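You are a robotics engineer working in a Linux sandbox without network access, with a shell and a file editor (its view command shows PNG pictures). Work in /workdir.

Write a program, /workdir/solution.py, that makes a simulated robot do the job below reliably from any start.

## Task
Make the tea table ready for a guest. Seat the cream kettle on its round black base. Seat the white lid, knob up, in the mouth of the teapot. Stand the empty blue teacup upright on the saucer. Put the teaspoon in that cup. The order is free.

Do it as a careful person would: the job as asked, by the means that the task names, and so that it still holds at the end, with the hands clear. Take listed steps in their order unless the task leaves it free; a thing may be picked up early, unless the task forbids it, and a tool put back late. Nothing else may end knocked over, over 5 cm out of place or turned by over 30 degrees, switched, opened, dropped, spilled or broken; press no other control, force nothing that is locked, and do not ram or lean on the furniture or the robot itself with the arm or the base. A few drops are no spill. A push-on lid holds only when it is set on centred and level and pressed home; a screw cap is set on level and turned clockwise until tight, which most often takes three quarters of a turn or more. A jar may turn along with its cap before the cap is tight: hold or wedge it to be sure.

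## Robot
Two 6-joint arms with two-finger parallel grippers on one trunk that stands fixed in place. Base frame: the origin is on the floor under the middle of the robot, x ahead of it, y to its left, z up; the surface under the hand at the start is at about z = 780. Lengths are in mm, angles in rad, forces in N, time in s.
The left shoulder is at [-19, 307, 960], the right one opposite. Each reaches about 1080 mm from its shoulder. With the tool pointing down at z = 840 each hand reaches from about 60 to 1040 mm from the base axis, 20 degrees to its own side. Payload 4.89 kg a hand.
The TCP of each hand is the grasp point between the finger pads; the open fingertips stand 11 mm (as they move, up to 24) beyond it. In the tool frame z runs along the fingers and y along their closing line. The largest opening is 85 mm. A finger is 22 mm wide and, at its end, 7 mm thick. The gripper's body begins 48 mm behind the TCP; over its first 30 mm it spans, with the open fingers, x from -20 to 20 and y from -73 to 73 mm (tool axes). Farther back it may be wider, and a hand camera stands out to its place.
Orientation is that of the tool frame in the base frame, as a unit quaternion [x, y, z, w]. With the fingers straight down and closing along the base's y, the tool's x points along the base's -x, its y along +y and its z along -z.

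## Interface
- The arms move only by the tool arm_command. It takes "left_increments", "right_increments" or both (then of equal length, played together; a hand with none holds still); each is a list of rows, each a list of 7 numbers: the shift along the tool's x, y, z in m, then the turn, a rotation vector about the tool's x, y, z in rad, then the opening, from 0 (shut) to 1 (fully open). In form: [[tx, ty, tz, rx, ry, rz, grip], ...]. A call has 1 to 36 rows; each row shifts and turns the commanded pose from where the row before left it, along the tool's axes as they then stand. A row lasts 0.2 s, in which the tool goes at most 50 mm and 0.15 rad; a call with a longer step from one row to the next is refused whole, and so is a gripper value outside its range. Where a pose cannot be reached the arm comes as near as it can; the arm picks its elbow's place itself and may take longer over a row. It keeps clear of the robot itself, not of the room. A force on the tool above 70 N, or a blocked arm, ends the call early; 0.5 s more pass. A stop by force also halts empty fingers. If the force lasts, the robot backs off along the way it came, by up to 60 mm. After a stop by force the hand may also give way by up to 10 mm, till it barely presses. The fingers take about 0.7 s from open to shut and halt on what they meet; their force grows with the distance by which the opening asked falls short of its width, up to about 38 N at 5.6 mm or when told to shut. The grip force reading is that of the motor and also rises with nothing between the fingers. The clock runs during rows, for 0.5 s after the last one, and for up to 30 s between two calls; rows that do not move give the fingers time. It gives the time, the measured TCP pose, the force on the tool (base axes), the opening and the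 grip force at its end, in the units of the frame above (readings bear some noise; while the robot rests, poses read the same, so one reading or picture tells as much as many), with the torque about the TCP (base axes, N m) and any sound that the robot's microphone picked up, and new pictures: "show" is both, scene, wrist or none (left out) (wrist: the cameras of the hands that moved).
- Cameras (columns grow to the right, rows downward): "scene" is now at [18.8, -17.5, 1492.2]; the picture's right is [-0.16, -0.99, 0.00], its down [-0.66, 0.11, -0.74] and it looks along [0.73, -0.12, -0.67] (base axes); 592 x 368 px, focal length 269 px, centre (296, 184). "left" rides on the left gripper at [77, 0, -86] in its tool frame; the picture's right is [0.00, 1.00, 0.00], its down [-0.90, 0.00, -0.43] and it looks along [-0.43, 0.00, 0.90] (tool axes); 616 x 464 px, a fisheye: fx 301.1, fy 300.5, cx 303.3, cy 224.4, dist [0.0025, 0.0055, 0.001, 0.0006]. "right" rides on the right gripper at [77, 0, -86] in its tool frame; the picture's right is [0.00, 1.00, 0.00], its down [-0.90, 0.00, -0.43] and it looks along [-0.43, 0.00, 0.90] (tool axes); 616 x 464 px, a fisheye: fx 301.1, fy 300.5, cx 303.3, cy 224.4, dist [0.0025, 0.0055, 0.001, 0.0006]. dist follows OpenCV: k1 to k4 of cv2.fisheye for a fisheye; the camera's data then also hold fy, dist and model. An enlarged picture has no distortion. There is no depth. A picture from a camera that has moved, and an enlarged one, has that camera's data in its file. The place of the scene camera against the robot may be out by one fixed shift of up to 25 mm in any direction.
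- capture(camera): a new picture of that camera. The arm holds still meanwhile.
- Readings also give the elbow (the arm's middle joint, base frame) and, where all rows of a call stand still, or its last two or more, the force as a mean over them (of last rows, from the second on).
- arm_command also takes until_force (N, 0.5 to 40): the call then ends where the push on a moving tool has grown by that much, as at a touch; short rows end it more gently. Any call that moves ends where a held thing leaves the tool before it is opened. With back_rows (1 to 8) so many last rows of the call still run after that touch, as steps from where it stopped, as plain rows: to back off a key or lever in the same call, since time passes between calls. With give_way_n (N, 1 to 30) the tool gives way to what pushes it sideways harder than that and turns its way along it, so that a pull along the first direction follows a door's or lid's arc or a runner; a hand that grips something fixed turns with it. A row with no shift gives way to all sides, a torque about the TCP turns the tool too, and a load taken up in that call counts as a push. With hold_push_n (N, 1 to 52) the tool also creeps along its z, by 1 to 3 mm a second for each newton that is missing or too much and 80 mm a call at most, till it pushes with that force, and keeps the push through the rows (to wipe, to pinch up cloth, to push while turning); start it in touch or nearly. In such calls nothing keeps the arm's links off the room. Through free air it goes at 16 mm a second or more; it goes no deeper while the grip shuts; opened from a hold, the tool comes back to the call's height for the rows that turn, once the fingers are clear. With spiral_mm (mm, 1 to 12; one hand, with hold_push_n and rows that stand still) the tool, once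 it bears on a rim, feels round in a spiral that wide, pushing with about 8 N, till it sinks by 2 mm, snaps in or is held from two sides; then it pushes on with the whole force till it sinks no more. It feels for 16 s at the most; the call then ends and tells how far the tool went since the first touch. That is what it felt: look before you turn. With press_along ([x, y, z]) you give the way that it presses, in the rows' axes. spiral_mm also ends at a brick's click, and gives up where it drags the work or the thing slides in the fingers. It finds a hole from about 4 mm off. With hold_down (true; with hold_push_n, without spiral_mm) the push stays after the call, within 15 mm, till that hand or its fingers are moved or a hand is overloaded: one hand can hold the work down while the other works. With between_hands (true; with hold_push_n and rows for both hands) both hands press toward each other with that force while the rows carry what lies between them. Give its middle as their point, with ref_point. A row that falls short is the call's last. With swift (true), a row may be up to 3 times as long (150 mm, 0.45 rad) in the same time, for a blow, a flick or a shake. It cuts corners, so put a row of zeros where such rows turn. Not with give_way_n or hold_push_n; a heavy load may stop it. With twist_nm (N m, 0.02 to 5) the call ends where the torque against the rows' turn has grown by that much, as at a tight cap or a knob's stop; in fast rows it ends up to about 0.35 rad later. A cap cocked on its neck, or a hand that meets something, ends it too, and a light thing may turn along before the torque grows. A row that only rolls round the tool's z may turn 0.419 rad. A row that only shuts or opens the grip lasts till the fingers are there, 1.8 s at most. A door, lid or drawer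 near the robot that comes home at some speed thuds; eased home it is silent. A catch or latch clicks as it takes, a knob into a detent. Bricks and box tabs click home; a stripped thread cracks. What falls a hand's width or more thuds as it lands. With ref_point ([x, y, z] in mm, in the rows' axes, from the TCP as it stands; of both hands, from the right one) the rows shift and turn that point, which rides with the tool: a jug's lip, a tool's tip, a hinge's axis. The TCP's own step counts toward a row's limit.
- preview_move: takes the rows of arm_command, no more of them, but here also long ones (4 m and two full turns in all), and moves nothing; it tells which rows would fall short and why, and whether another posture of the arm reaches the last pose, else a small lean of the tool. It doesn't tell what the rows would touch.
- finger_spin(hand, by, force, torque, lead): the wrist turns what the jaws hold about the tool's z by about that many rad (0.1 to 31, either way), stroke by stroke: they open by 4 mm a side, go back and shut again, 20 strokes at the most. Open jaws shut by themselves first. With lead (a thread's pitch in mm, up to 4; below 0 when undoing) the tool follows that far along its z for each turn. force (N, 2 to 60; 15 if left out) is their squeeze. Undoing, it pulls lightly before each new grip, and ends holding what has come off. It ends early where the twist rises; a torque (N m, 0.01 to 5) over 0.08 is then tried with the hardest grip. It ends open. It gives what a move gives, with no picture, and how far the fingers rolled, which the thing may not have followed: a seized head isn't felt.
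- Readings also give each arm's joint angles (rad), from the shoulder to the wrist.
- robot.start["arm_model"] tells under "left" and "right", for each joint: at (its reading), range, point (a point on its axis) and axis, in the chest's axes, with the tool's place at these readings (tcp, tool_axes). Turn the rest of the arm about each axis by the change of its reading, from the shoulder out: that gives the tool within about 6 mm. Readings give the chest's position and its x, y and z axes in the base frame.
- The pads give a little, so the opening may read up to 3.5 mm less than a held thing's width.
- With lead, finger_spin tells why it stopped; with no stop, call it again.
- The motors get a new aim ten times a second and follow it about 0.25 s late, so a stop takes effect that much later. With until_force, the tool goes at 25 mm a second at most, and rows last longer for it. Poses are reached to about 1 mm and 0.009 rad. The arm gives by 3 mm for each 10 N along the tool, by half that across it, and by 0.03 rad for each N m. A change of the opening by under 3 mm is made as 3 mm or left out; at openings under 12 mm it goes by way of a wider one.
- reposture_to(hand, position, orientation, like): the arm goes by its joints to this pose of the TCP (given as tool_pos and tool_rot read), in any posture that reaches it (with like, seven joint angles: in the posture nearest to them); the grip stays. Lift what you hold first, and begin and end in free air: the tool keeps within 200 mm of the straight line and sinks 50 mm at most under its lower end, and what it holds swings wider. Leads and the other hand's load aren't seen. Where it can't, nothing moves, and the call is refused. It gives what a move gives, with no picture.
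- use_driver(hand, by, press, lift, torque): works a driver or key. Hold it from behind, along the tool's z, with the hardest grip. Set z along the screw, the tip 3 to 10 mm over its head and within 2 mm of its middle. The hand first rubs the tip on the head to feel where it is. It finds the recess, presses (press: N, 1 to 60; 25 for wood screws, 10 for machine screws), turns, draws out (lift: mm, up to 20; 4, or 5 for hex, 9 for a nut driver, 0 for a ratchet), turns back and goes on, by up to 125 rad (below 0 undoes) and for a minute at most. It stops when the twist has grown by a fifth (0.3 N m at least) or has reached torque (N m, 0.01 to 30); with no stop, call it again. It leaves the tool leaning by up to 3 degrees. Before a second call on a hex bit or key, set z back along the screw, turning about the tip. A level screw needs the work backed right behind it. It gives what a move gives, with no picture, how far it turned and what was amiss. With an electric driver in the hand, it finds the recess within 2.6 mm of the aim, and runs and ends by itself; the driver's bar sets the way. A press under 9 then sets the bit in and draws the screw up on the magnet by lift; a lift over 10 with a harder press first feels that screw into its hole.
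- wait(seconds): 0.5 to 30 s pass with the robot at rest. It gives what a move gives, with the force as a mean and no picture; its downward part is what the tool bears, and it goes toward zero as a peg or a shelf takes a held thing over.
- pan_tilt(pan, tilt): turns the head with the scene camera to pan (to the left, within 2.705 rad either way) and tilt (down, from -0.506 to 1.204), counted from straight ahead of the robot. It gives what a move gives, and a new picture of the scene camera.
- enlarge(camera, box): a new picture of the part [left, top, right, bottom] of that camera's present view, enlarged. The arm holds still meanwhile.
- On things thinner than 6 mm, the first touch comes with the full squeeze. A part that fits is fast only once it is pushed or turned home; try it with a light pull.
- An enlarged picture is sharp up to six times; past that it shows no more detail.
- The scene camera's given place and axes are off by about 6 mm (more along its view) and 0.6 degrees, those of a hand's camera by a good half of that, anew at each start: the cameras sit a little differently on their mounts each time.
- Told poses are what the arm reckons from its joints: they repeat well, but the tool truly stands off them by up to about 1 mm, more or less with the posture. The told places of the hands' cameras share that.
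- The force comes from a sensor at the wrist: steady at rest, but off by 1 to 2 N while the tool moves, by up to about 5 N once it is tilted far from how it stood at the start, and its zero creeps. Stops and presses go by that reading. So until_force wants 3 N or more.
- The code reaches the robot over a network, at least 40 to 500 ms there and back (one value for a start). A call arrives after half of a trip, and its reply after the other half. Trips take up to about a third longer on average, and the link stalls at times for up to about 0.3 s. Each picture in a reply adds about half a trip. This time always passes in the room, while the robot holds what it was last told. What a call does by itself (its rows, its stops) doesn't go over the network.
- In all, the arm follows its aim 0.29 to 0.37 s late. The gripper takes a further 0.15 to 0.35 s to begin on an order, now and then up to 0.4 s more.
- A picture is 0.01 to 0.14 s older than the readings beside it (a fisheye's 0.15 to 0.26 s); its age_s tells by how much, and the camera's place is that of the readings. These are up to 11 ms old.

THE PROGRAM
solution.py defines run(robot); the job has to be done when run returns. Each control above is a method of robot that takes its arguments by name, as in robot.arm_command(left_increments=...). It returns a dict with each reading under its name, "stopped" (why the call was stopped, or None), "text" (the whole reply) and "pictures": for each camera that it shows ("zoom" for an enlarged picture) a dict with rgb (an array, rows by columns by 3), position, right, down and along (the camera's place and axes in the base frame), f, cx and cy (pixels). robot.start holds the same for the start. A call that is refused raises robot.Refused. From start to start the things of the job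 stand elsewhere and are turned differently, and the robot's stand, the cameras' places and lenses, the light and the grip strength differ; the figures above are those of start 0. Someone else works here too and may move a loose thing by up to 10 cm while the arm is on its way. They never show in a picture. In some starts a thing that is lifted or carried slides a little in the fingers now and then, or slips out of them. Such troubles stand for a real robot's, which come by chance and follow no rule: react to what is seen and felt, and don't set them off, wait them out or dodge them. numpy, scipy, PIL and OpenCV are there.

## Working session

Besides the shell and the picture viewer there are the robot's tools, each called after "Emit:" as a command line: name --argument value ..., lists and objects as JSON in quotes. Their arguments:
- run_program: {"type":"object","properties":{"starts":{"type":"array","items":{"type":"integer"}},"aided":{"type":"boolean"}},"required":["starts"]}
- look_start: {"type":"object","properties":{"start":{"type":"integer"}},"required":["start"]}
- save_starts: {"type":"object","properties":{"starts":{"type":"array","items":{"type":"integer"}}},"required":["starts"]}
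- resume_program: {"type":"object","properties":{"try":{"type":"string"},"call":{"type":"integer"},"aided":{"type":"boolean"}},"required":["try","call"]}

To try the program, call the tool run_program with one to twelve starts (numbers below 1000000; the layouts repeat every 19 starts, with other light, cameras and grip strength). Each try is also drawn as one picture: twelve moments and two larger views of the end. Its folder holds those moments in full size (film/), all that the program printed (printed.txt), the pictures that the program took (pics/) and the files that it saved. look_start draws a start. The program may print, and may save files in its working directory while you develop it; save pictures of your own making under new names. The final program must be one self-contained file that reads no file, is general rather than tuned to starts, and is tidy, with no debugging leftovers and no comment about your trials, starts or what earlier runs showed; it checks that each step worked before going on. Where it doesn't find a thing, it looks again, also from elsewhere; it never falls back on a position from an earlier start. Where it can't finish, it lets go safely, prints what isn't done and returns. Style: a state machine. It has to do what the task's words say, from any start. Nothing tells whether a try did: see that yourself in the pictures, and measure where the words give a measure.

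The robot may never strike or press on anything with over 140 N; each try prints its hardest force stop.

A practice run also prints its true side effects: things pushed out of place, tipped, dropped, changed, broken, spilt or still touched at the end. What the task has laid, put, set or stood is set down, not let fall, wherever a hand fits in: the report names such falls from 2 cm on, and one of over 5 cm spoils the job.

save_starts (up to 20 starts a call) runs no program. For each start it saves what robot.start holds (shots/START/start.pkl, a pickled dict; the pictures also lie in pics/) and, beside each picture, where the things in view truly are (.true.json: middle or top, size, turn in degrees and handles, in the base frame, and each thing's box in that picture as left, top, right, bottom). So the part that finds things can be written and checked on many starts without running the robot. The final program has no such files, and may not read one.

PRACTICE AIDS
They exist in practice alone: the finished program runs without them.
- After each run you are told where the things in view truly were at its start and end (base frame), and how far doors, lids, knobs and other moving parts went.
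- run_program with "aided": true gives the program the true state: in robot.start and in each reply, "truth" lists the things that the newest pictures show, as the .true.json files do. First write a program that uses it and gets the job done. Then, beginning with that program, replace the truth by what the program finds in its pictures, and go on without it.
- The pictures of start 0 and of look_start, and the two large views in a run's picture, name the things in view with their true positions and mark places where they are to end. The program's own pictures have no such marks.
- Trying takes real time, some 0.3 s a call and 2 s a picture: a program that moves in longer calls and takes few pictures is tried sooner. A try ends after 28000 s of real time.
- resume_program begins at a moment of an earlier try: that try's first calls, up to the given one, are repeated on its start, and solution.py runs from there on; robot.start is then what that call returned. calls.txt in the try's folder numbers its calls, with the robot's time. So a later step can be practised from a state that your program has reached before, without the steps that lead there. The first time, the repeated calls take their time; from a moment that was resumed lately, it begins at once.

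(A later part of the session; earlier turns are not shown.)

```bash
cd /workdir && cat parts/10_head.py parts/50_arm.py
```

```text
"""Make the tea table ready: cup on saucer, spoon in cup, lid in teapot, kettle on base.

One arm does the work, the one nearer to the table. Its camera is calibrated on the specks of
the table top; things are found by their known shapes and colours. A state machine then takes
each job through look, grasp, carry, set down and check. Lengths are in mm, angles in rad.
"""
from dataclasses import dataclass
from enum import Enum
from itertools import product

import cv2
import numpy as np
from scipy.ndimage import gaussian_filter1d, maximum_filter1d
from scipy.optimize import least_squares
from scipy.spatial.transform import Rotation, Slerp

UP = np.array([0.0, 0.0, 1.0])

TABLE_Z = 840.0
TABLE_SIZE = np.array([890.0, 530.0])

FULL_OPENING = 85.0
CAMERA_AT = np.array([77.0, 0.0, -86.0])
CAMERA_ALONG = np.array([-0.4323, 0.0, 0.9018])


class Trouble(Exception):
    """A step did not work out as it should."""


# ---------------------------------------------------------------- geometry

def unit(v):
    v = np.asarray(v, float)
    return v / (np.linalg.norm(v, axis=-1, keepdims=True) + 1e-12)


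def length(v):
    return np.linalg.norm(v, axis=-1)


def dot(a, b):
    return (a * b).sum(-1)


def wrap(angle):
    return (angle + np.pi) % (2 * np.pi) - np.pi


def heading(angle):
    return np.stack([np.cos(angle), np.sin(angle), np.zeros_like(angle, float)], -1)


def bearing(v):
    return np.arctan2(v[..., 1], v[..., 0])


def turn(rotation_vector):
    return Rotation.from_rotvec(rotation_vector).as_matrix()


def turn_vector(matrix):
    return Rotation.from_matrix(matrix).as_rotvec()


def pose(position, rotation=np.eye(3)):
    matrix = np.eye(4)
    matrix[:3, :3], matrix[:3, 3] = rotation, position
    return matrix


def standing(x, y, height=0.0, yaw=0.0):
    """The pose of an upright thing whose foot is at that height over the table."""
    return pose([x, y, TABLE_Z + height], turn(yaw * UP))


def shifted(start, shift):
    return pose(start[:3, 3] + shift, start[:3, :3])


def drawn_back(tool, distance):
    return shifted(tool, -distance * tool[:3, 2])


def apply(matrix, points):
    return np.asarray(points, float) @ matrix[:3, :3].T + matrix[:3, 3]


def placed(poses, points):
    """The points, or spheres (x, y, z, radius), as they lie at each of the poses."""
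    moved = np.tile(np.asarray(points, float), (len(poses), 1, 1))
    moved[..., :3] = points[:, :3] @ poses[:, :3, :3].transpose(0, 2, 1) + poses[:, None, :3, 3]
    return moved


def yaw_of(matrix):
    return bearing(matrix[:3, 0])


def tilt_of(matrix):
    return np.arccos(np.clip(matrix[2, 2], -1, 1))


def gap(a, b):
    """The level distance between two poses."""
    return length(a[:2, 3] - b[:2, 3])


def tool_axes(azimuth, lean=0.0, roll=0.0):
    """Fingers leaning from straight down toward the azimuth; without roll the camera trails."""
    z = heading(azimuth) * np.sin(lean) - UP * np.cos(lean)
    y = heading(azimuth + np.pi / 2)
    return np.column_stack([np.cross(y, z), y, z]) @ turn(roll * UP)


def line(*corners, spacing=12.0):
    """Poses along straight lines from corner to corner."""
    path = [corners[0][None]]
    for a, b in zip(corners, corners[1:]):
        swing = turn_vector(a[:3, :3].T @ b[:3, :3])
        count = 1 + int(max(length(b[:3, 3] - a[:3, 3]), 250 * length(swing)) / spacing)
        share = np.linspace(0, 1, count + 1)[1:, None]
        leg = np.tile(np.eye(4), (count, 1, 1))
        leg[:, :3, :3] = a[:3, :3] @ turn(share * swing)
        leg[:, :3, 3] = a[:3, 3] + share * (b[:3, 3] - a[:3, 3])
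        path.append(leg)
    return np.concatenate(path)


def ring(radius, height, count, phase=0.0):
    return heading(phase + np.arange(count) * 2 * np.pi / count) * radius + height * UP


def trace(corners, spacing):
    """Evenly spaced points along a line through the corners."""
    corners = np.asarray(corners, float)
    way = np.r_[0, np.cumsum(length(np.diff(corners, axis=0)))]
    at = np.linspace(0, way[-1], 1 + int(np.ceil(way[-1] / spacing)))
    return np.stack([np.interp(at, way, column) for column in corners.T], -1)


def fingertip(opening):
    """How far the fingertips stand beyond the TCP at this opening."""
    return np.sqrt(57.0 ** 2 - (opening / 2 - 6) ** 2) - 33


# ---------------------------------------------------------------- the arm and the room

JOINTS = [0, 1, 3, 4, 5, 6]
VIEW_CHANGES = sorted(
    (lean + 0.4 * abs(swing) + farther / 500 + 0.15 * abs(spin), lean, swing, farther, spin)
    for lean, swing, farther, spin in product(
        np.arange(0, 1.1, 0.1), (0, -0.3, 0.3, -0.6, 0.6), (0, 60, 130), (0, -1.4, 1.4)))


class Kinematics:
    """A six-joint arm with three parallel joints. Works on whole arrays of poses or postures."""

    def __init__(self, start, side):
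        model = start["arm_model"][side]
        points, axes = np.array(model["point"])[JOINTS], np.array(model["axis"])[JOINTS]
        self.sign = 1.0 if side == "right" else -1.0
        self.shoulder = points[0] + start["chest position"]
        self.upper, self.fore = length(np.cross(points[2:4] - points[1:3], axes[1]))
        self.offset = abs((points[4] - points[0]) @ axes[1])
        self.wrist = abs((points[5] - points[4]) @ axes[4])
        self.hand = abs((model["tcp"] - points[4]) @ axes[5])
        self.low, self.high = np.array(model["range"])[JOINTS].T + [[0.08], [-0.08]]

    def outward(self, point):
        return bearing(point - self.shoulder)

    def forward(self, q):
        """The tool's poses, and spheres that enclose the links."""
        azimuth = self.sign * q[:, 0]
        out, inward = heading(azimuth), self.sign * heading(azimuth + np.pi / 2)

        def pitched(angle):
            return out * np.sin(angle)[:, None] + UP * np.cos(angle)[:, None]

        elbow = self.shoulder + self.upper * pitched(q[:, 1])
        bend = elbow + self.fore * pitched(q[:, 1] + q[:, 2])
        pitch = q[:, 1] + q[:, 2] - q[:, 3]
        link = pitched(pitch + np.pi / 2)
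        first = bend + self.offset * inward
        second = first + self.wrist * link
        z = inward * np.cos(q[:, 4:5]) - pitched(pitch) * np.sin(q[:, 4:5])
        x = -link * np.cos(q[:, 5:]) - self.sign * np.cross(z, link) * np.sin(q[:, 5:])
        tools = np.tile(np.eye(4), (len(q), 1, 1))
        tools[:, :3] = np.stack([x, np.cross(z, x), z, second + self.hand * z], -1)
        balls = [(elbow, 70), (elbow + self.offset * inward, 75), (bend - 10 * inward, 55),
                 ((bend + first) / 2, 50), (first - 15 * link, 55), ((first + second) / 2, 50),
                 (second - 15 * z, 55)]
        balls += [(elbow + share * (bend - elbow), 55) for share in (0.2, 0.4, 0.6, 0.8)]
        return tools, np.stack([np.c_[centre, np.full(len(q), radius)] for centre, radius in balls], 1)

    def inverse(self, tools, flipped):
        """The joint angles for these poses, and whether each is within easy reach."""
        x, z = tools[:, :3, 0], tools[:, :3, 2]
        second = tools[:, :3, 3] - self.hand * z - self.shoulder
        radius = np.maximum(length(second[:, :2]), self.offset)
        azimuth = bearing(second) - self.sign * np.arcsin(self.offset / radius)
        out, inward = heading(azimuth), self.sign * heading(azimuth + np.pi / 2)
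        way = -1.0 if flipped else 1.0
        q5 = way * np.arccos(np.clip(dot(z, inward), -1, 1))
        pitch = np.arctan2(-way * dot(z, out), -way * z[:, 2])
        link = out * np.cos(pitch)[:, None] - UP * np.sin(pitch)[:, None]
        first = second - self.wrist * link
        ahead, above = dot(first, out), first[:, 2]
        cosine = (ahead ** 2 + above ** 2 - self.upper ** 2 - self.fore ** 2) / (2 * self.upper * self.fore)
        q3 = np.arccos(np.clip(cosine, -1, 1))
        q2 = np.arctan2(ahead, above) - np.arctan2(self.fore * np.sin(q3), self.upper + self.fore * np.cos(q3))
        middle = (self.low[3] + self.high[3]) / 2
        q4 = middle + wrap(q2 + q3 - pitch - middle)
        q6 = self.sign * np.arctan2(-dot(x, np.cross(z, link)), -dot(x, link))
        q = np.stack([self.sign * azimuth, q2, q3, q4, q5, q6], -1)
        easy = (q3 > 0.22) & (np.abs(np.sin(q5)) > 0.3) & (radius > 300)
        return q, easy & (q > self.low).all(-1) & (q < self.high).all(-1)


def gripper_balls(opening):
    """Spheres (x, y, z, radius) in the tool frame that enclose the hand and its camera."""
    tip, half = fingertip(opening), opening / 2
    finger = np.array([(6, half + 3.5, tip - 5, 5), (-6, half + 3.5, tip - 5, 5),
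                       (5, half + 5, tip - 18, 7), (-5, half + 5, tip - 18, 7),
                       (0, half + 15, tip - 40, 16), (0, half / 2 + 34, -45, 18), (0, 42 + opening / 10, -68, 22)])
    body = [(0, 0, -70, 26), (0, 0, -100, 42), (0, 0, -145, 44), (0, 0, -195, 48),
            (-42, 0, -85, 22), (55, 0, -100, 14), (81, 0, -95, 22)]
    return np.vstack([finger, finger * [1, -1, 1, 1], body])


class Room:
    """What is in the way: the table, walls behind its far edges, and upright cylinders on it."""

    def __init__(self, table):
        self.table = table
        self.things = {}
        self.walls = []
        for axis, way in product((0, 1), (-1, 1)):
            normal = way * table.pose[:3, axis]
            distance = normal @ table.pose[:3, 3] + TABLE_SIZE[axis] / 2
            if distance > 0:
                self.walls.append((normal, distance + 25, axis == 0))

    def clearance(self, balls, without=(), floor=True):
        """The least distance of the spheres (last but one axis) from the room."""
        centres, z = balls[..., :3], balls[..., 2]
        over_table = self.table.inset(centres) > -100
        free = z - np.where(over_table, TABLE_Z if floor else -np.inf, TABLE_Z + 90)
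        for normal, distance, has_shelf in self.walls:
            ahead = distance - centres @ normal
            depth, under = (170, 1360) if has_shelf else (50, 1300)
            free = np.minimum(free, np.minimum(ahead, np.maximum(ahead - depth, under - z)))
        return (np.minimum(free, self.distance(centres, without)) - balls[..., 3]).min(-1)

    def cylinders(self, without):
        return np.reshape([row for name, rows in self.things.items() if name not in without for row in rows], (-1, 5))

    def distance(self, points, without=()):
        """How far each point is from the things on the table."""
        x, y, radius, low, high = self.cylinders(without).T
        aside = np.hypot(points[..., 0:1] - x, points[..., 1:2] - y) - radius
        over = np.maximum(low - points[..., 2:], points[..., 2:] - high)
        outside = np.hypot(np.maximum(aside, 0), np.maximum(over, 0))
        return (outside + np.minimum(np.maximum(aside, over), 0)).min(-1, initial=np.inf)


class Arm:
    """One arm with its hand and camera: plans its ways through the room and follows them."""

    def __init__(self, robot, side, room):
        self.robot, self.side, self.room = robot, side, room
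        self.kinematics = Kinematics(robot.start, side)
        self.state = robot.start
        self.opening = min(self.width, FULL_OPENING)
        self.camera_error = np.zeros(6)
        self.load = np.zeros((0, 4))

    def reading(self, name):
        return np.array(self.state[f"{self.side}_{name}"], float)

    @property
    def tool(self):
        return pose(self.reading("tool_pos"), Rotation.from_quat(self.reading("tool_rot")).as_matrix())

    @property
    def posture(self):
        return self.reading("joint angles")[JOINTS]

    @property
    def flipped(self):
        return self.posture[4] < 0

    @property
    def width(self):
        return float(self.reading("width"))

    @property
    def burden(self):
        return -self.reading("contact_force")[2]

    def clearance(self, postures, opening, load=None, **options):
        tools, links = self.kinematics.forward(postures)
        hand = placed(tools, np.vstack([gripper_balls(opening), self.load if load is None else load]))
        return np.minimum(self.room.clearance(links), self.room.clearance(hand, **options))

    def leeway(self, tools, opening, flipped=False, load=None, **options):
        """The least clearance on the way through these poses; far below zero if out of reach."""
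        postures, easy = self.kinematics.inverse(tools, flipped)
        if not easy.all() or (np.abs(np.diff(postures, axis=0)) > 1).any():
            return -1000.0
        return self.clearance(postures, opening, load, **options).min()

    def command(self, rows, **options):
        self.state = self.robot.arm_command(**{f"{self.side}_increments": rows}, **options)
        return self.state["stopped"]

    def follow(self, tools, step, force=None):
        """Move through the poses by that many mm a row, easing in and out. Tells why it stopped."""
        options = {"until_force": force} if force else {}
        tools = np.concatenate([self.tool[None], tools])
        spins = Rotation.from_matrix(tools[:, :3, :3])
        legs = np.maximum(length(np.diff(tools[:, :3, 3], axis=0)) / step,
                          (spins[:-1].inv() * spins[1:]).magnitude() / min(0.135, step / 150))
        way = np.r_[0, np.cumsum(legs + 1e-9)]
        count = int(way[-1]) + (3 if step > 5 and way[-1] > 1 else 1)
        pace = np.minimum(1, (np.minimum(np.arange(count), np.arange(count)[::-1]) + 1) / 3 + (step <= 5))
        at = np.minimum(np.r_[0, np.cumsum(pace)] / pace.sum() * way[-1], way[-1])
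        spins = Slerp(way, spins)(at)
        places = np.stack([np.interp(at, way, tools[:, i, 3]) for i in range(3)], -1)
        rows = np.c_[spins[:-1].inv().apply(np.diff(places, axis=0)) / 1000,
                     (spins[:-1].inv() * spins[1:]).as_rotvec(),
                     np.full(count, self.opening / FULL_OPENING)].tolist()
        for first in range(0, count, 36):
            stopped = self.command(rows[first:first + 36], **options)
            if stopped:
                return stopped
        return None

    def move(self, tools, step=45.0, force=None):
        """Follow the poses to their end, or raise."""
        tools = tools.reshape(-1, 4, 4)
        stopped = self.follow(tools, step, force)
        if stopped:
            raise Trouble(f"a move was cut short ({stopped})")
        if length(self.tool[:3, 3] - tools[-1, :3, 3]) > 12:
            raise Trouble("a move fell short of its goal")

    def feel(self, tool, step, force):
        """Move slowly to a pose, but stop at a touch. Tells how much of the way is left."""
        stopped = self.follow(tool.reshape(-1, 4, 4), step, force)
        return length(self.tool[:3, 3] - tool.reshape(-1, 4, 4)[-1, :3, 3]) if stopped else 0.0

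    def settle(self, goal):
        """Take out what the last move left over."""
        for _ in range(2):
            rest = np.linalg.inv(self.tool) @ goal
            if length(rest[:3, 3]) > 0.7 or length(turn_vector(rest[:3, :3])) > 0.005:
                self.move(goal, 10)

    def set_opening(self, opening):
        self.opening = opening
        self.command([[0, 0, 0, 0, 0, 0, opening / FULL_OPENING]] * 2)

    def rest(self, seconds=0.5):
        self.state = self.robot.wait(seconds=seconds)

    def route(self, goal):
        """Postures from here to the goal's posture that keep clear of the room, or None."""
        here = self.posture
        opening = max(self.opening, min(self.width, FULL_OPENING))
        need = min(20.0, self.clearance(np.stack([here, goal]), opening).min() - 1)

        def retreats(posture):
            tool = self.kinematics.forward(posture[None])[0][0]
            home = -heading(self.kinematics.outward(tool[:3, 3]))
            found = [posture]
            for up, back in ((70, 0), (60, 80), (150, 60), (150, 200), (260, 150), (260, 300)):
                raised = shifted(tool, up * UP + back * home)
                postures, easy = self.kinematics.inverse(raised[None], posture[4] < 0)
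                if easy[0] and abs(postures[0, 5] - posture[5]) < 1.5:
                    found.append(postures[0])
            return found

        ways = [[here, a, b, goal] for a, b in product(retreats(here), retreats(goal))]
        for way in sorted(ways, key=lambda way: length(np.diff(way, axis=0)[:, :4]).sum()):
            postures = trace(way, 0.04)
            if self.clearance(postures, opening).min() >= need:
                return postures
        return None

    def go(self, tool, flipped=False):
        """Bring the tool to a pose in free air."""
        if flipped != self.flipped:
            self.flip_wrist()
        postures, easy = self.kinematics.inverse(tool[None], flipped)
        way = self.route(postures[0]) if easy[0] else None
        if way is None:
            raise Trouble("no clear way for the arm")
        self.move(np.concatenate([self.kinematics.forward(way)[0], tool[None]]))

    def rest_pose(self, flipped):
        """A pose high over the table and close to the robot."""
        azimuth = self.kinematics.outward(self.room.table.pose[:3, 3]) - self.kinematics.sign * 0.2
        return pose(self.kinematics.shoulder + 600 * heading(azimuth) + 330 * UP,
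                    tool_axes(azimuth, 1.2, np.pi * flipped))

    def flip_wrist(self):
        """Change to the wrist's other posture."""
        flipped = self.flipped
        self.go(self.rest_pose(flipped), flipped)
        after = self.rest_pose(not flipped)
        like = np.insert(self.kinematics.inverse(after[None], not flipped)[0][0], 2, 0.0)
        self.state = self.robot.reposture_to(
            hand=self.side, position=after[:3, 3].tolist(), like=like.tolist(),
            orientation=Rotation.from_matrix(after[:3, :3]).as_quat().tolist())
        if self.flipped == flipped:
            raise Trouble("the wrist did not change its posture")

    def snap(self, centre=None, radius=None):
        """An undistorted picture of the ball around the centre, or of all ahead of the fingers."""
        lens, tool = self.robot.start["pictures"][self.side], self.tool
        height, width = lens["rgb"].shape[:2]
        box = np.array([0.16 * width, 0, 0.84 * width, 0.66 * height])
        if centre is not None:
            ray = apply(np.linalg.inv(tool), centre) - CAMERA_AT
            side = np.array([ray[1], ray @ np.cross(CAMERA_ALONG, [0, 1, 0])])
            middle = (lens["cx"], lens["cy"]) + lens["f"] * unit(side) * np.arctan2(length(side), ray @ CAMERA_ALONG)
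            half = lens["f"] * np.clip(radius / length(ray), 0.15, 0.7)
            middle = np.clip(middle, 30, (width - 30, height - 30))
            box = np.clip(np.r_[middle - half, middle + half], 0, (width, height, width, height))
        reply = self.robot.enlarge(camera=self.side, box=[int(edge) for edge in box])
        picture = Picture(reply["pictures"]["zoom"], tool, min(self.width, FULL_OPENING))
        picture.correct(self.camera_error)
        picture.balance(self.room.table)
        return picture

    def view_pose(self, centre, azimuth, lean, distance, roll=0.0):
        """The pose from which the camera sees the centre clear of the fingers, leaning by that much."""
        aim = turn([0, -0.2, 0]) @ UP
        axes = tool_axes(azimuth, lean, roll) @ turn([0, 0.2, 0])
        return pose(centre - axes @ (CAMERA_AT + distance * aim), axes)

    def look_at(self, centre, radius, distance, lean=0.0, aside=0.0, roll=0.0, without=()):
        """Take a picture from the free viewpoint that comes nearest to the one asked for."""
        azimuth = self.kinematics.outward(centre) + aside
        targets = centre + ring(radius / 2, 0.0, 8)
        best = (np.inf, None)
        for cost, more, swing, farther, spin in VIEW_CHANGES:
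            if cost >= best[0]:
                break
            tool = self.view_pose(centre, azimuth + swing, lean + more, distance + farther, roll + spin)
            if self.leeway(tool[None], FULL_OPENING) > 25:
                sight = np.linspace(apply(tool, CAMERA_AT), targets, 25)[:-2]
                hidden = (self.room.distance(sight, without) < 0).any(0).mean()
                best = min(best, (cost + 1.5 * hidden, tool), key=lambda entry: entry[0])
        if best[1] is None:
            raise Trouble("no free viewpoint")
        self.go(best[1])
        self.rest()
        return self.snap(centre, radius)
```

```bash
cd /workdir && cat parts/60_jobs.py; cat /tmp/k3.py
```

```text
# ---------------------------------------------------------------- the jobs

def aimed(tips, axes, opening):
    """The tool's pose that brings the middle between its fingertips to a point."""
    return pose(tips - fingertip(opening) * axes[:, 2], axes)


def spun(yaw):
    return pose(np.zeros(3), turn(yaw * UP))


ROUND = np.arange(0, 2 * np.pi, np.pi / 12)
TRAIL = 40.0


@dataclass
class Grip:
    """A way to hold a thing: the tool's pose in the thing's frame as it comes, and once it is shut."""
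    cost: float
    coming: np.ndarray
    shut: np.ndarray


class Job:
    """Put a thing on or in its target. Sizes below are the usual ones."""
    thing = target = words = None
    flipped = False      # the wrist's posture
    opening = 30.0       # of the fingers as they come and leave
    widths = (0.0, 0.0)  # what the opening may read with the thing in the fingers
    swing = 0.6          # how far it may turn in the fingers
    approach = 60.0      # from how far back the fingers come
    lift = 25.0          # how high it is lifted off
    rise = 30.0          # from how high it is lowered
    depth = 0.0          # how high its foot then lies over the target's
    guard = None         # N that stop the arm while it is carried
    touch = 3.5          # N that tell that it stands
    play = (8.0, 4.0, 0.08)  # how far off centre, too high and tilted it may end

    def __init__(self):
        self.tries = 0
        self.touching = [self.thing.name, self.target.name] + [SAUCER.name] * (self.target is CUP)

    def grips(self):
        raise NotImplementedError

    def seats(self):
        """The poses in which the thing may end, in the target's frame."""
        return [pose(self.depth * UP, turn(yaw * UP)) for yaw in ROUND]

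    def misfit(self, place, target):
        """How far the thing is from being seated; up to 1 is good."""
        errors = gap(place, target), abs(place[2, 3] - target[2, 3] - self.depth), tilt_of(place)
        return (np.array(errors) / self.play).max()


class CupJob(Job):
    """The cup is pinched by its wall, away from the handle."""
    thing, target, words = CUP, SAUCER, "the blue cup on the saucer"
    opening, widths, depth = 26.0, (2.0, 11.0), 5.0

    def grips(self):
        for side, way, lean in product(ROUND[4:-3], (1, -1), (0, 0.3)):
            wall = aimed(np.array([38.0, 0, 38]), turn([0, 0.15, 0]) @ tool_axes(way * np.pi / 2, lean), 3)
            yield Grip(2 * lean, spun(side) @ wall, spun(side) @ wall)


class LidJob(Job):
    """The lid is pinched by its knob."""
    thing, target, words = LID, TEAPOT, "the lid in the teapot"
    opening, widths, depth, rise, play = 44.0, (12.0, 23.0), 109.5, 24.0, (4.5, 3.0, 0.06)

    def grips(self):
        for azimuth, lean in product(ROUND, (0, 0.2, 0.35, 0.5, 0.65)):
            axes = tool_axes(azimuth, lean)
            tool = aimed(35 * UP + (9 - 5 * lean) * axes[:, 2], axes, 19)
            yield Grip(lean, tool, tool)


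class SpoonJob(Job):
    """The spoon is pinched by the sides of its handle, and leaned on the cup's rim, bowl down."""
    thing, target, words = SPOON, CUP, "the spoon in the cup"
    widths, rise = (2.0, 11.0), 65.0

    def grips(self):
        for along, lean, skew in product((78, 92), (0, 0.2, -0.2, 0.4), (0, 0.1, -0.1, 0.2, -0.2)):
            tips = np.array([along, 0, 1.5 + 11 * abs(np.sin(lean))])
            coming, shut = (aimed(tips, tool_axes(yaw, lean), 7) for yaw in (skew, 0.0))
            yield Grip(4 * abs(skew) + 3 * abs(lean) + (along - 78) / 14, coming, shut)

    def seats(self):
        return [spun(yaw) @ pose([7.0, 0, 17], turn([0, -0.68, 0])) for yaw in ROUND[3:-2]]

    def misfit(self, place, target):
        bowl = apply(np.linalg.inv(target) @ place, [0, 0, 5])
        return max(length(bowl[:2]) / 28, abs(bowl[2] - 20) / 18)


class KettleJob(Job):
    """The kettle is too heavy for a pinch: the fingers wrap its handle under the top bar, the palm against it."""
    thing, target, words = KETTLE, BASE, "the kettle on its base"
    flipped, opening, widths, swing, approach, lift = True, 51.0, (14.0, 32.0), 0.075, 95.0, 42.0
    guard, depth, rise, touch, play = 6.0, 16.0, 26.0, 12.0, (7.0, 3.0, 0.03)

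    def grips(self):
        for cost, lean, reach in ((0.0, 1.69, 88.0), (1.0, 1.62, 87.0)):
            tool = pose([reach, 0, 155], tool_axes(np.pi, lean, np.pi))
            yield Grip(cost, tool, tool)


@dataclass
class Plan:
    grip: Grip
    seat: np.ndarray


class Planner:
    """Chooses grips, seats and ways that the arm can reach and that keep clear of the room."""

    def __init__(self, arm):
        self.arm = arm

    def unease(self, tools, job):
        """A cost for each pose of the open hand: infinite out of reach or in touch with something."""
        postures, easy = self.arm.kinematics.inverse(tools, job.flipped)
        free = self.arm.clearance(postures, job.opening, without=[job.thing.name], floor=False)
        cost = 0.1 * np.abs(postures[:, 5]) + 2 * ramp(free, 35, 0) + 0.5 * ramp(postures[:, 2], 0.6, 0.2)
        return np.where(easy & (free > 4), cost, np.inf)

    def stroke_unease(self, tools, job, height):
        """The cost of coming to these poses and of leaving them, along the fingers and upward."""
        back, up = tools.copy(), tools.copy()
        back[:, :3, 3] -= job.approach * tools[:, :3, 2]
        up[:, 2, 3] += height
        return np.max([self.unease(poses, job) for poses in (tools, (tools + back) / 2, back, up)], 0)

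    def carry(self, job, start, end, held):
        """Corners of a way between two poses that keeps the load clear and, while it can, low."""
        load = placed(held[None], job.thing.balls)[0]
        for extra, low_share in product((0, 40, 90), (0.7, 0.4, 0)):
            across, top = (end - start)[:3, 3] * [1, 1, 0], max(start[2, 3], end[2, 3]) + extra
            corner = shifted(start, low_share * across)
            way = [start, corner, shifted(corner, (top - start[2, 3]) * UP), shifted(end, (top - end[2, 3]) * UP), end]
            if self.arm.leeway(line(*way, spacing=20), 25.0, job.flipped, load, without=[job.thing.name]) > 6:
                return np.array(way)
        return None

    def plan(self, job, place, target):
        """The easiest way to do the job from where things are, or None."""
        grips, seats = list(job.grips()), job.seats()
        costs = self.stroke_unease(place @ np.array([grip.coming for grip in grips]), job, job.lift)
        costs += [grip.cost for grip in grips]
        ends = target @ np.array(seats)
        seat_costs = self.arm.room.clearance(placed(ends, job.thing.balls), job.touching, floor=False)
        seat_costs = np.where(seat_costs > 4, 2 * ramp(seat_costs, 35, 0), np.inf)
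        seat_costs += 0.15 * np.abs(wrap(bearing(ends[:, :3, 0]) - yaw_of(place)))
        choices = []
        for index in np.argsort(costs)[:40]:
            if np.isfinite(costs[index]):
                totals = costs[index] + seat_costs + self.stroke_unease(ends @ grips[index].shut, job, job.rise)
                choices += [(total, index, seat) for seat, total in enumerate(totals) if np.isfinite(total)]
        for _, index, seat in sorted(choices)[:25]:
            grip = grips[index]
            start, end = shifted(place @ grip.coming, job.lift * UP), shifted(ends[seat] @ grip.shut, job.rise * UP)
            if self.carry(job, start, end, np.linalg.inv(grip.shut)) is not None:
                return Plan(grip, seats[seat])
        return None

    def way_back(self, job, held, origin):
        """A way that brings the held thing over a free part of the table near its origin, or None."""
        room = self.arm.room
        points = np.r_[origin[None, :3, 3], room.table.grid(35.0, -100).reshape(-1, 3)]
        places = np.array([standing(x, y, yaw=yaw_of(origin)) for x, y, _ in points])
        tools = places @ np.linalg.inv(held)
        free = room.clearance(placed(places, job.thing.balls[::3]), floor=False)
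        from_target = room.distance(points + 10 * UP, set(room.things) - {job.target.name}) - job.thing.size
        costs = self.stroke_unease(tools, job, job.rise) + length(points - points[0]) / 200
        costs += np.where(free > 8, ramp(free, 40, 0) + 3 * ramp(from_target, 100, 0), np.inf)
        for index in np.argsort(costs)[:min(12, np.isfinite(costs).sum())]:
            way = self.carry(job, self.arm.tool, shifted(tools[index], job.lift * UP), held)
            if way is not None:
                return way
        return None

    def plan_turn(self, place):
        """The tool's poses that draw the kettle over the table till its handle faces the arm, or None.

        Led by the top bar of its handle, the kettle follows like a trailer whose axle lies behind its middle.
        """
        arm, room = self.arm, self.arm.room
        wanted = wrap(arm.kinematics.outward(place[:3, 3]) + np.pi - 0.15 * arm.kinematics.sign - yaw_of(place))
        axle = pose([-TRAIL, 0, 0])
        grips = []
        for lean, azimuth, way in product((0, 0.2, 0.35, 0.5, 0.65), ROUND[::2], (1, -1)):
            z = tool_axes(azimuth, lean)[:, 2]
            y = way * unit(np.cross([1, 0, 0], z))
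            grip = aimed([94, 0, 180] + 12 * z, np.column_stack([np.cross(y, z), y, z]), 22)
            if (lean or not azimuth) and arm.leeway(line(drawn_back(place @ grip, 60), place @ grip), KettleJob.opening) > 1:
                grips.append(grip)
        swings = (wanted, wanted - np.copysign(2 * np.pi, wanted))
        for share, swing, pull in product((1, 0.8, 0.6, 0.4), swings, (0, 40, 80, 120, 160, -40)):
            moves = [pose([x, 0, 0]) for x in np.linspace(0, pull, 5)]
            moves += [moves[-1] @ axle @ spun(yaw) @ np.linalg.inv(axle) for yaw in np.linspace(0, share * swing, 24)]
            way = place @ np.array(moves)
            inset = room.table.inset(way[:, :3, 3])
            free = room.clearance(placed(way, KETTLE.balls), [KETTLE.name], floor=False)
            safe = inset.min() > min(inset[0] - 3, 85) and inset[-1] > 90 and free.min() > min(free[0] - 3, 20)
            for grip in grips if safe else ():
                tools = np.concatenate([way @ grip, drawn_back(way[-1] @ grip, 60)[None]])
                if arm.leeway(tools, KettleJob.opening, without=[KETTLE.name]) > 12:
                    return tools[:-1]
        return None


import sys; sys.path.insert(0,'/workdir/dev')
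from layouts import *
import time
for i in range(19):
    arm,room,P=layout(i);pl=Planner(arm);o=f'{i:2d}'
    for job in (CupJob(),LidJob(),KettleJob(),SpoonJob()):
        for k in range(4):
            plan=pl.plan(job,P[job.thing],P[job.target])
            if plan or job.thing is not KETTLE: break
            t0=time.time();tools=pl.plan_turn(P[KETTLE])
            if tools is None: o+=' NOTURN';break
            new=tools[-1]@np.linalg.inv(tools[0])@P[KETTLE]
            o+=f' [turn {np.degrees(wrap(yaw_of(new)-yaw_of(P[KETTLE]))):.0f} pull {length(tools[4,:3,3]-tools[0,:3,3]):.0f} lean {np.arccos(-tools[0,2,2]):.2f} {time.time()-t0:.1f}s]'
            P[KETTLE]=new;room.things['kettle']=KETTLE.cylinders(new)
        o+=f' {job.thing.name} '+('NONE' if plan is None else f'{plan.grip.cost:.2f}')+' |'
        end=P[job.target]@(plan.seat if plan else job.seats()[12]);P[job.thing]=end;room.things[job.thing.name]=job.thing.cylinders(end)
    print(o)
```

```bash
cd /workdir && cat parts/70_machine.py
```

```text
# ---------------------------------------------------------------- the state machine

State = Enum("State", "PREPARE SURVEY CHOOSE LOOK TURN APPROACH GRASP CARRY ALIGN SET_DOWN RELEASE CHECK "
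                      "RECOVER PARK PUT_DOWN INSPECT FINISH DONE")

# Views of the table: x and y of the point looked at (table frame), distance, lean, roll.
SURVEY_VIEWS = [(-260, 0, 460, 0, 0), (-100, 0, 370, 0, 1.5), (-60, 0, 400, 0, -1.5), (-60, 0, 440, 0.7, 0),
                (40, 120, 480, 0, 0), (260, 130, 480, 0, 0), (260, -120, 480, 0, 0)]
# Where one view is not enough: how far the next ones go aside and lean.
OTHER_SIDES = [(0.0, 0.0), (0.5, 0.35), (-0.5, 0.35)]
MATCH = 0.6       # the least share of its contour that has to lie on edges
MOST_TRIES = 10
MOST_SURVEYS = 5
MOST_STEPS = 300


class TeaTable:
    def __init__(self, robot):
        self.robot = robot
        self.jobs = [CupJob(), LidJob(), KettleJob(), SpoonJob()]
        self.done = set()
        self.places = {}      # the pose of each thing that is known and not held
        self.lost = set()     # the things that were not found again
        self.surveys = 0
        self.room = self.arm = self.planner = None
        self.job = self.plan = None
        self.way_out = 0.0    # how far the fingers have to draw back to be clear
        self.tare = 0.0       # the downward force read with the hand empty
        self.held = None      # the pose of the held thing in the tool's frame
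        self.origin = None    # where it was taken from

    def run(self):
        state = State.PREPARE
        for step in range(MOST_STEPS, 0, -1):
            state = State.FINISH if step == 1 else state
            try:
                state = getattr(self, state.name.lower())()
            except (Trouble, self.robot.Refused) as trouble:
                print(f"{state.name.lower()}: {trouble}")
                state = {State.PREPARE: State.FINISH, State.FINISH: State.DONE}.get(state, State.RECOVER)
            if state is State.DONE:
                break
        for job in self.jobs:
            if job not in self.done:
                print(f"Not done: {job.words}.")

    # ------------------------------------------------------------ knowing where things are

    def note(self, shape, place):
        self.places[shape] = place
        self.lost.discard(shape)
        self.room.things[shape.name] = shape.cylinders(place)

    def others(self, shape):
        """The things that may hide this one."""
        found = [(other, place) for other, place in self.places.items() if other is not shape]
        return found + ([] if self.held is None else [(self.job.thing, self.arm.tool @ self.held)])

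    def refit(self, shape, place, pictures):
        """Lay the thing's contour on the pictures; one that rests on another may be raised and tilted."""
        if any(job.thing is shape for job in self.jobs):
            free = self.room.clearance(placed(place[None], shape.balls), [shape.name, "clutter"], floor=False)
            if free[0] < 0:
                return fit_loose(shape, place, pictures, self.others(shape))
            place = standing(*place[:2, 3], yaw=yaw_of(place))
        return fit_edges(shape, place, pictures, [6, 6, 0, 0, 0, 0.04 * bool(shape.marks)], self.others(shape))

    def confirm(self, shape, pictures):
        """Is the thing still where it was last seen? If so its place is refined."""
        place, share = self.refit(shape, self.places[shape], pictures)
        if share >= MATCH:
            self.note(shape, place)
        return share >= MATCH

    def spot(self, shape, pictures, near=None):
        """Is the thing seen, at its last place or elsewhere? If so its place is noted."""
        beside = [name for job in self.jobs if shape.name in job.touching for name in job.touching]
        place, sure = find(shape, pictures, self.room, near, beside=beside if shape in self.places else ())
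        guesses = [place] * int(sure >= shape.sure) + ([self.places[shape]] if shape in self.places else [])
        place, share = max((self.refit(shape, guess, pictures) for guess in guesses),
                           key=lambda fit: fit[1], default=(None, 0.0))
        if share >= MATCH:
            self.note(shape, place)
        return share >= MATCH

    def view(self, shape, aside, lean):
        centre = apply(self.places[shape], shape.middle)
        return self.arm.look_at(centre, shape.size + 100, 220 + 1.5 * shape.size, lean + 0.002 * shape.size, aside,
                                without=self.job.touching)

    def locate(self, shape):
        """Look at the thing from close by, if need be from other sides, and see to its neighbours too."""
        for aside, lean in OTHER_SIDES:
            picture = self.view(shape, aside, lean)
            if self.spot(shape, [picture], self.places[shape]):
                break
        else:
            self.lost.add(shape)
            raise Trouble(f"the {shape.name} is not near its last place")
        for other, place in self.others(shape):
            in_view = visible_contour(other, place, picture, self.others(other))[2] > 0.6
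            if in_view and other not in (self.job.thing, self.job.target) and not self.confirm(other, [picture]):
                self.spot(other, [picture], place)

    def is_seated(self):
        """Look whether the job's thing sits as it should, from further sides before saying no."""
        job, pictures = self.job, []
        for aside, lean in OTHER_SIDES:
            pictures.append(self.view(job.thing, aside, lean))
            seen = [self.confirm(shape, pictures) for shape in (job.thing, job.target)]
            if all(seen) and job.misfit(self.places[job.thing], self.places[job.target]) <= 1:
                return True
        return False

    # ------------------------------------------------------------ the hand and what it holds

    def hold(self, held):
        self.held = held
        self.arm.load = np.zeros((0, 4)) if held is None else placed(held[None], self.job.thing.balls)[0]

    def has_grip(self):
        return self.job.widths[0] < self.arm.width < self.job.widths[1]

    def is_burdened(self):
        return self.arm.burden - self.tare > 5

    def hover(self, tool, distance, flipped=False):
        """Wait short of the tool's pose (in the thing's frame); tells whether the thing is still there."""
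        arm, thing = self.arm, self.job.thing
        arm.set_opening(self.job.opening)
        arm.go(drawn_back(self.places[thing] @ tool, distance), flipped)
        arm.rest()
        before = self.places[thing]
        return self.confirm(thing, [arm.snap()]) and gap(self.places[thing], before) < 8

    def take(self, tool):
        """Feel the way to the tool's pose and shut the fingers there."""
        arm = self.arm
        self.way_out, self.tare = length(tool[:3, 3] - arm.tool[:3, 3]), arm.burden
        left = arm.feel(tool, 4, 6)
        if left > 4:
            raise Trouble("the fingers met something on their way")
        if not left:
            arm.settle(tool)
        arm.set_opening(0.0)
        if not self.has_grip():
            raise Trouble(f"the fingers missed the {self.job.thing.name}")

    def see_held(self):
        """Take a picture and measure how the thing lies in the fingers."""
        thing = self.job.thing
        self.arm.rest()
        if not self.has_grip():
            raise Trouble(f"the {thing.name} has left the fingers")
        picture = self.arm.snap()
        place, share = fit_loose(thing, picture.tool @ self.held, [picture])
        if share < MATCH:
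            raise Trouble(f"the {thing.name} is not seen in the fingers")
        self.hold(np.linalg.inv(picture.tool) @ place)
        if tilt_of(self.plan.grip.shut @ self.held) > self.job.swing:
            raise Trouble(f"the {thing.name} hangs askew")
        return picture

    def seated_tool(self):
        return self.places[self.job.target] @ self.plan.seat @ np.linalg.inv(self.held)

    def lower(self, tool):
        """Bring the held thing down to about the tool's pose, till it stands."""
        arm, job, above = self.arm, self.job, shifted(tool, 10 * UP)
        if arm.tool[2, 3] > above[2, 3]:
            if arm.feel(above, 3, job.touch + 2):
                return
            arm.settle(above)
        arm.feel(shifted(tool, -8 * UP), 1.2, job.touch)

    def let_go(self):
        """Open the fingers and draw them back, once nothing hangs on them; note where the thing should be."""
        arm, job = self.arm, self.job
        if self.held is not None:
            place, target = arm.tool @ self.held, self.places[job.target]
            if gap(place, target) > 30:
                place = standing(*place[:2, 3], yaw=yaw_of(place))
            elif not self.has_grip():
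                place = target @ self.plan.seat
            self.note(job.thing, place)
            self.hold(None)
        arm.set_opening(max(job.opening, arm.opening))
        for _ in range(10):
            if self.is_burdened():
                arm.set_opening(FULL_OPENING)
                arm.feel(shifted(arm.tool, -6 * UP), 2, 20)
        self.way_out = arm.feel(drawn_back(arm.tool, self.way_out), 5, 8)
        if self.way_out:
            arm.set_opening(min(arm.opening + 17, FULL_OPENING))
            raise Trouble("the fingers caught on something as they left")

    # ------------------------------------------------------------ states

    def prepare(self):
        """Find the table, choose the nearer arm, and take the other out of the way."""
        start = self.robot.start
        pictures = [Picture(start["pictures"]["scene"])] + [
            Picture(start["pictures"][side], Arm(self.robot, side, None).tool) for side in ("left", "right")]
        table = find_table(pictures)
        for pan in (0.0, -0.8, 0.8):
            if table is None:
                pictures.append(Picture(self.robot.pan_tilt(pan=pan, tilt=0.7)["pictures"]["scene"]))
                table = find_table(pictures)
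        if table is None:
            raise Trouble("the table is not seen")
        self.room = Room(table)
        self.room.things["unseen"] = [(*table.pose[:2, 3], 540, TABLE_Z, TABLE_Z + 235)]
        sides = ("left", "right") if table.pose[1, 3] > 0 else ("right", "left")
        self.arm, idle = (Arm(self.robot, side, self.room) for side in sides)
        self.planner = Planner(self.arm)
        idle.go(pose(idle.kinematics.shoulder + [340, 170 * idle.kinematics.sign, 240], tool_axes(0.0)))
        return State.SURVEY

    def survey(self):
        """Look over the whole table, each time from other sides; the first time calibrates the camera."""
        arm, table = self.arm, self.room.table
        aside, more = OTHER_SIDES[self.surveys % len(OTHER_SIDES)]
        self.surveys += 1
        pictures = [arm.look_at(apply(table.pose, [x, y, 0]), 300, distance, max(lean, more), aside, roll, ["unseen"])
                    for x, y, distance, lean, roll in SURVEY_VIEWS]
        if "unseen" in self.room.things:
            error = calibrate(pictures, table)
            if error is None:
                raise Trouble("the pictures of the table do not agree")
            arm.camera_error = error
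            for picture in pictures:
                picture.correct(error)
            self.room = arm.room = Room(find_table(pictures) or table)
        for shape in SHAPES:
            self.spot(shape, pictures)
        self.room.things["clutter"] = find_clutter(pictures, self.room)
        return State.CHOOSE

    def choose(self):
        """Take the next job; one that keeps failing lets the others go first, and the spoon waits for its cup."""
        left = [job for job in self.jobs if job not in self.done and job.tries < MOST_TRIES]
        left = [job for job in left if not any(other.thing is job.target for other in left)]
        if not left:
            return State.INSPECT
        job = self.job = min(left, key=lambda job: job.tries // 3)
        if {job.thing, job.target} <= self.places.keys() - self.lost:
            return State.LOOK
        job.tries += 2
        return State.SURVEY if self.surveys < MOST_SURVEYS else State.CHOOSE

    def look(self):
        """See where the job's two things are now, and plan the grip and the seat."""
        job = self.job
        job.tries += 1
        self.locate(job.target)
        self.locate(job.thing)
        if job.misfit(self.places[job.thing], self.places[job.target]) <= 1:
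            return State.CHECK
        self.plan = self.planner.plan(job, self.places[job.thing], self.places[job.target])
        if self.plan is not None:
            return State.APPROACH
        if job.thing is KETTLE:
            return State.TURN
        raise Trouble(f"no grip on the {job.thing.name} is within reach")

    def turn(self):
        """Lead the kettle round by the top of its handle, so that the hand can get at the handle's side."""
        arm, place = self.arm, self.places[KETTLE]
        tools = self.planner.plan_turn(place)
        if tools is None:
            raise Trouble("the kettle can't be turned")
        tools = np.linalg.inv(place) @ tools
        if self.hover(tools[0], 60):
            self.take(self.places[KETTLE] @ tools[0])
            arm.feel(self.places[KETTLE] @ tools, 5, 25)
            place = arm.tool @ np.linalg.inv(tools[0])
            self.note(KETTLE, standing(*place[:2, 3], yaw=yaw_of(place)))
            self.let_go()
        return State.CHOOSE

    def approach(self):
        job = self.job
        return State.GRASP if self.hover(self.plan.grip.coming, job.approach, job.flipped) else State.CHOOSE

    def grasp(self):
        job, grip = self.job, self.plan.grip
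        self.take(self.places[job.thing] @ grip.coming)
        self.origin = self.places.pop(job.thing)
        del self.room.things[job.thing.name]
        self.hold(np.linalg.inv(grip.shut))
        self.arm.move(shifted(self.arm.tool, job.lift * UP), 6)
        self.see_held()
        return State.CARRY

    def carry(self):
        way = self.planner.carry(self.job, self.arm.tool, shifted(self.seated_tool(), self.job.rise * UP), self.held)
        if way is None:
            raise Trouble(f"no clear way to the {self.job.target.name}")
        self.arm.move(way[1:], 30, self.job.guard)
        return State.ALIGN

    def align(self):
        """Over the target: measure the held thing again, and the target too if it shows from here."""
        target, picture = self.job.target, self.see_held()
        in_view = visible_contour(target, self.places[target], picture, self.others(target))[2] > 0.15
        if in_view and not (self.confirm(target, [picture]) or self.spot(target, [picture], self.places[target])):
            raise Trouble(f"the {target.name} is no longer there")
        above = shifted(self.seated_tool(), self.job.rise * UP)
        if length(above[:3, 3] - self.arm.tool[:3, 3]) > 12:
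            self.job.tries += 1
            return State.CARRY if self.job.tries < MOST_TRIES else State.RECOVER
        self.arm.move(above, 5)
        return State.SET_DOWN

    def set_down(self):
        """Lower the thing till it touches; it is let go only if it has come down to its seat."""
        job = self.job
        self.lower(self.seated_tool())
        self.see_held()
        if job.misfit(self.arm.tool @ self.held, self.places[job.target]) > 1.3:
            raise Trouble(f"the {job.thing.name} did not come down to its seat")
        return State.RELEASE

    def release(self):
        self.let_go()
        return State.CHECK

    def check(self):
        if not self.is_seated():
            raise Trouble(f"the {self.job.thing.name} does not sit as it should")
        self.done.add(self.job)
        return State.CHOOSE

    def recover(self):
        """After any trouble: be rid of what is held, get the hand clear, and start the job anew."""
        if self.held is None:
            return State.PUT_DOWN if self.way_out else State.CHOOSE
        self.job.tries += 1
        try:
            self.see_held()
        except Trouble:
            return State.PUT_DOWN
        return State.PARK if self.job.tries <= MOST_TRIES else State.PUT_DOWN

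    def park(self):
        """Take the held thing back to a free part of the table."""
        arm, job = self.arm, self.job
        missing = job.rise - (arm.tool[2, 3] - self.seated_tool()[2, 3])
        if missing > 2 and gap(arm.tool, self.seated_tool()) < 30:
            arm.move(shifted(arm.tool, missing * UP), 6)
        way = self.planner.way_back(job, self.held, self.origin)
        if way is None:
            return State.PUT_DOWN
        arm.move(way[1:], 30, job.guard)
        self.lower(shifted(way[-1], -job.lift * UP))
        self.let_go()
        return State.CHOOSE

    def put_down(self):
        """Lower what may be held right where it is, and let go."""
        if self.held is not None and (self.has_grip() or self.is_burdened()):
            tool = self.arm.tool
            self.lower(shifted(tool, (TABLE_Z + self.plan.grip.shut[2, 3] - tool[2, 3]) * UP))
        self.let_go()
        return State.CHOOSE

    def inspect(self):
        """Look at all that was done once more; what no longer holds is taken up again."""
        for self.job in [job for job in self.jobs if job in self.done]:
            self.done.remove(self.job)
            self.job.tries += 1
            self.check()
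        return State.FINISH

    def finish(self):
        """Leave the hand empty and well above the table."""
        if self.way_out:
            self.put_down()
        if self.arm is not None:
            self.arm.go(self.arm.rest_pose(self.arm.flipped), self.arm.flipped)
        return State.DONE


def run(robot):
    TeaTable(robot).run()
```

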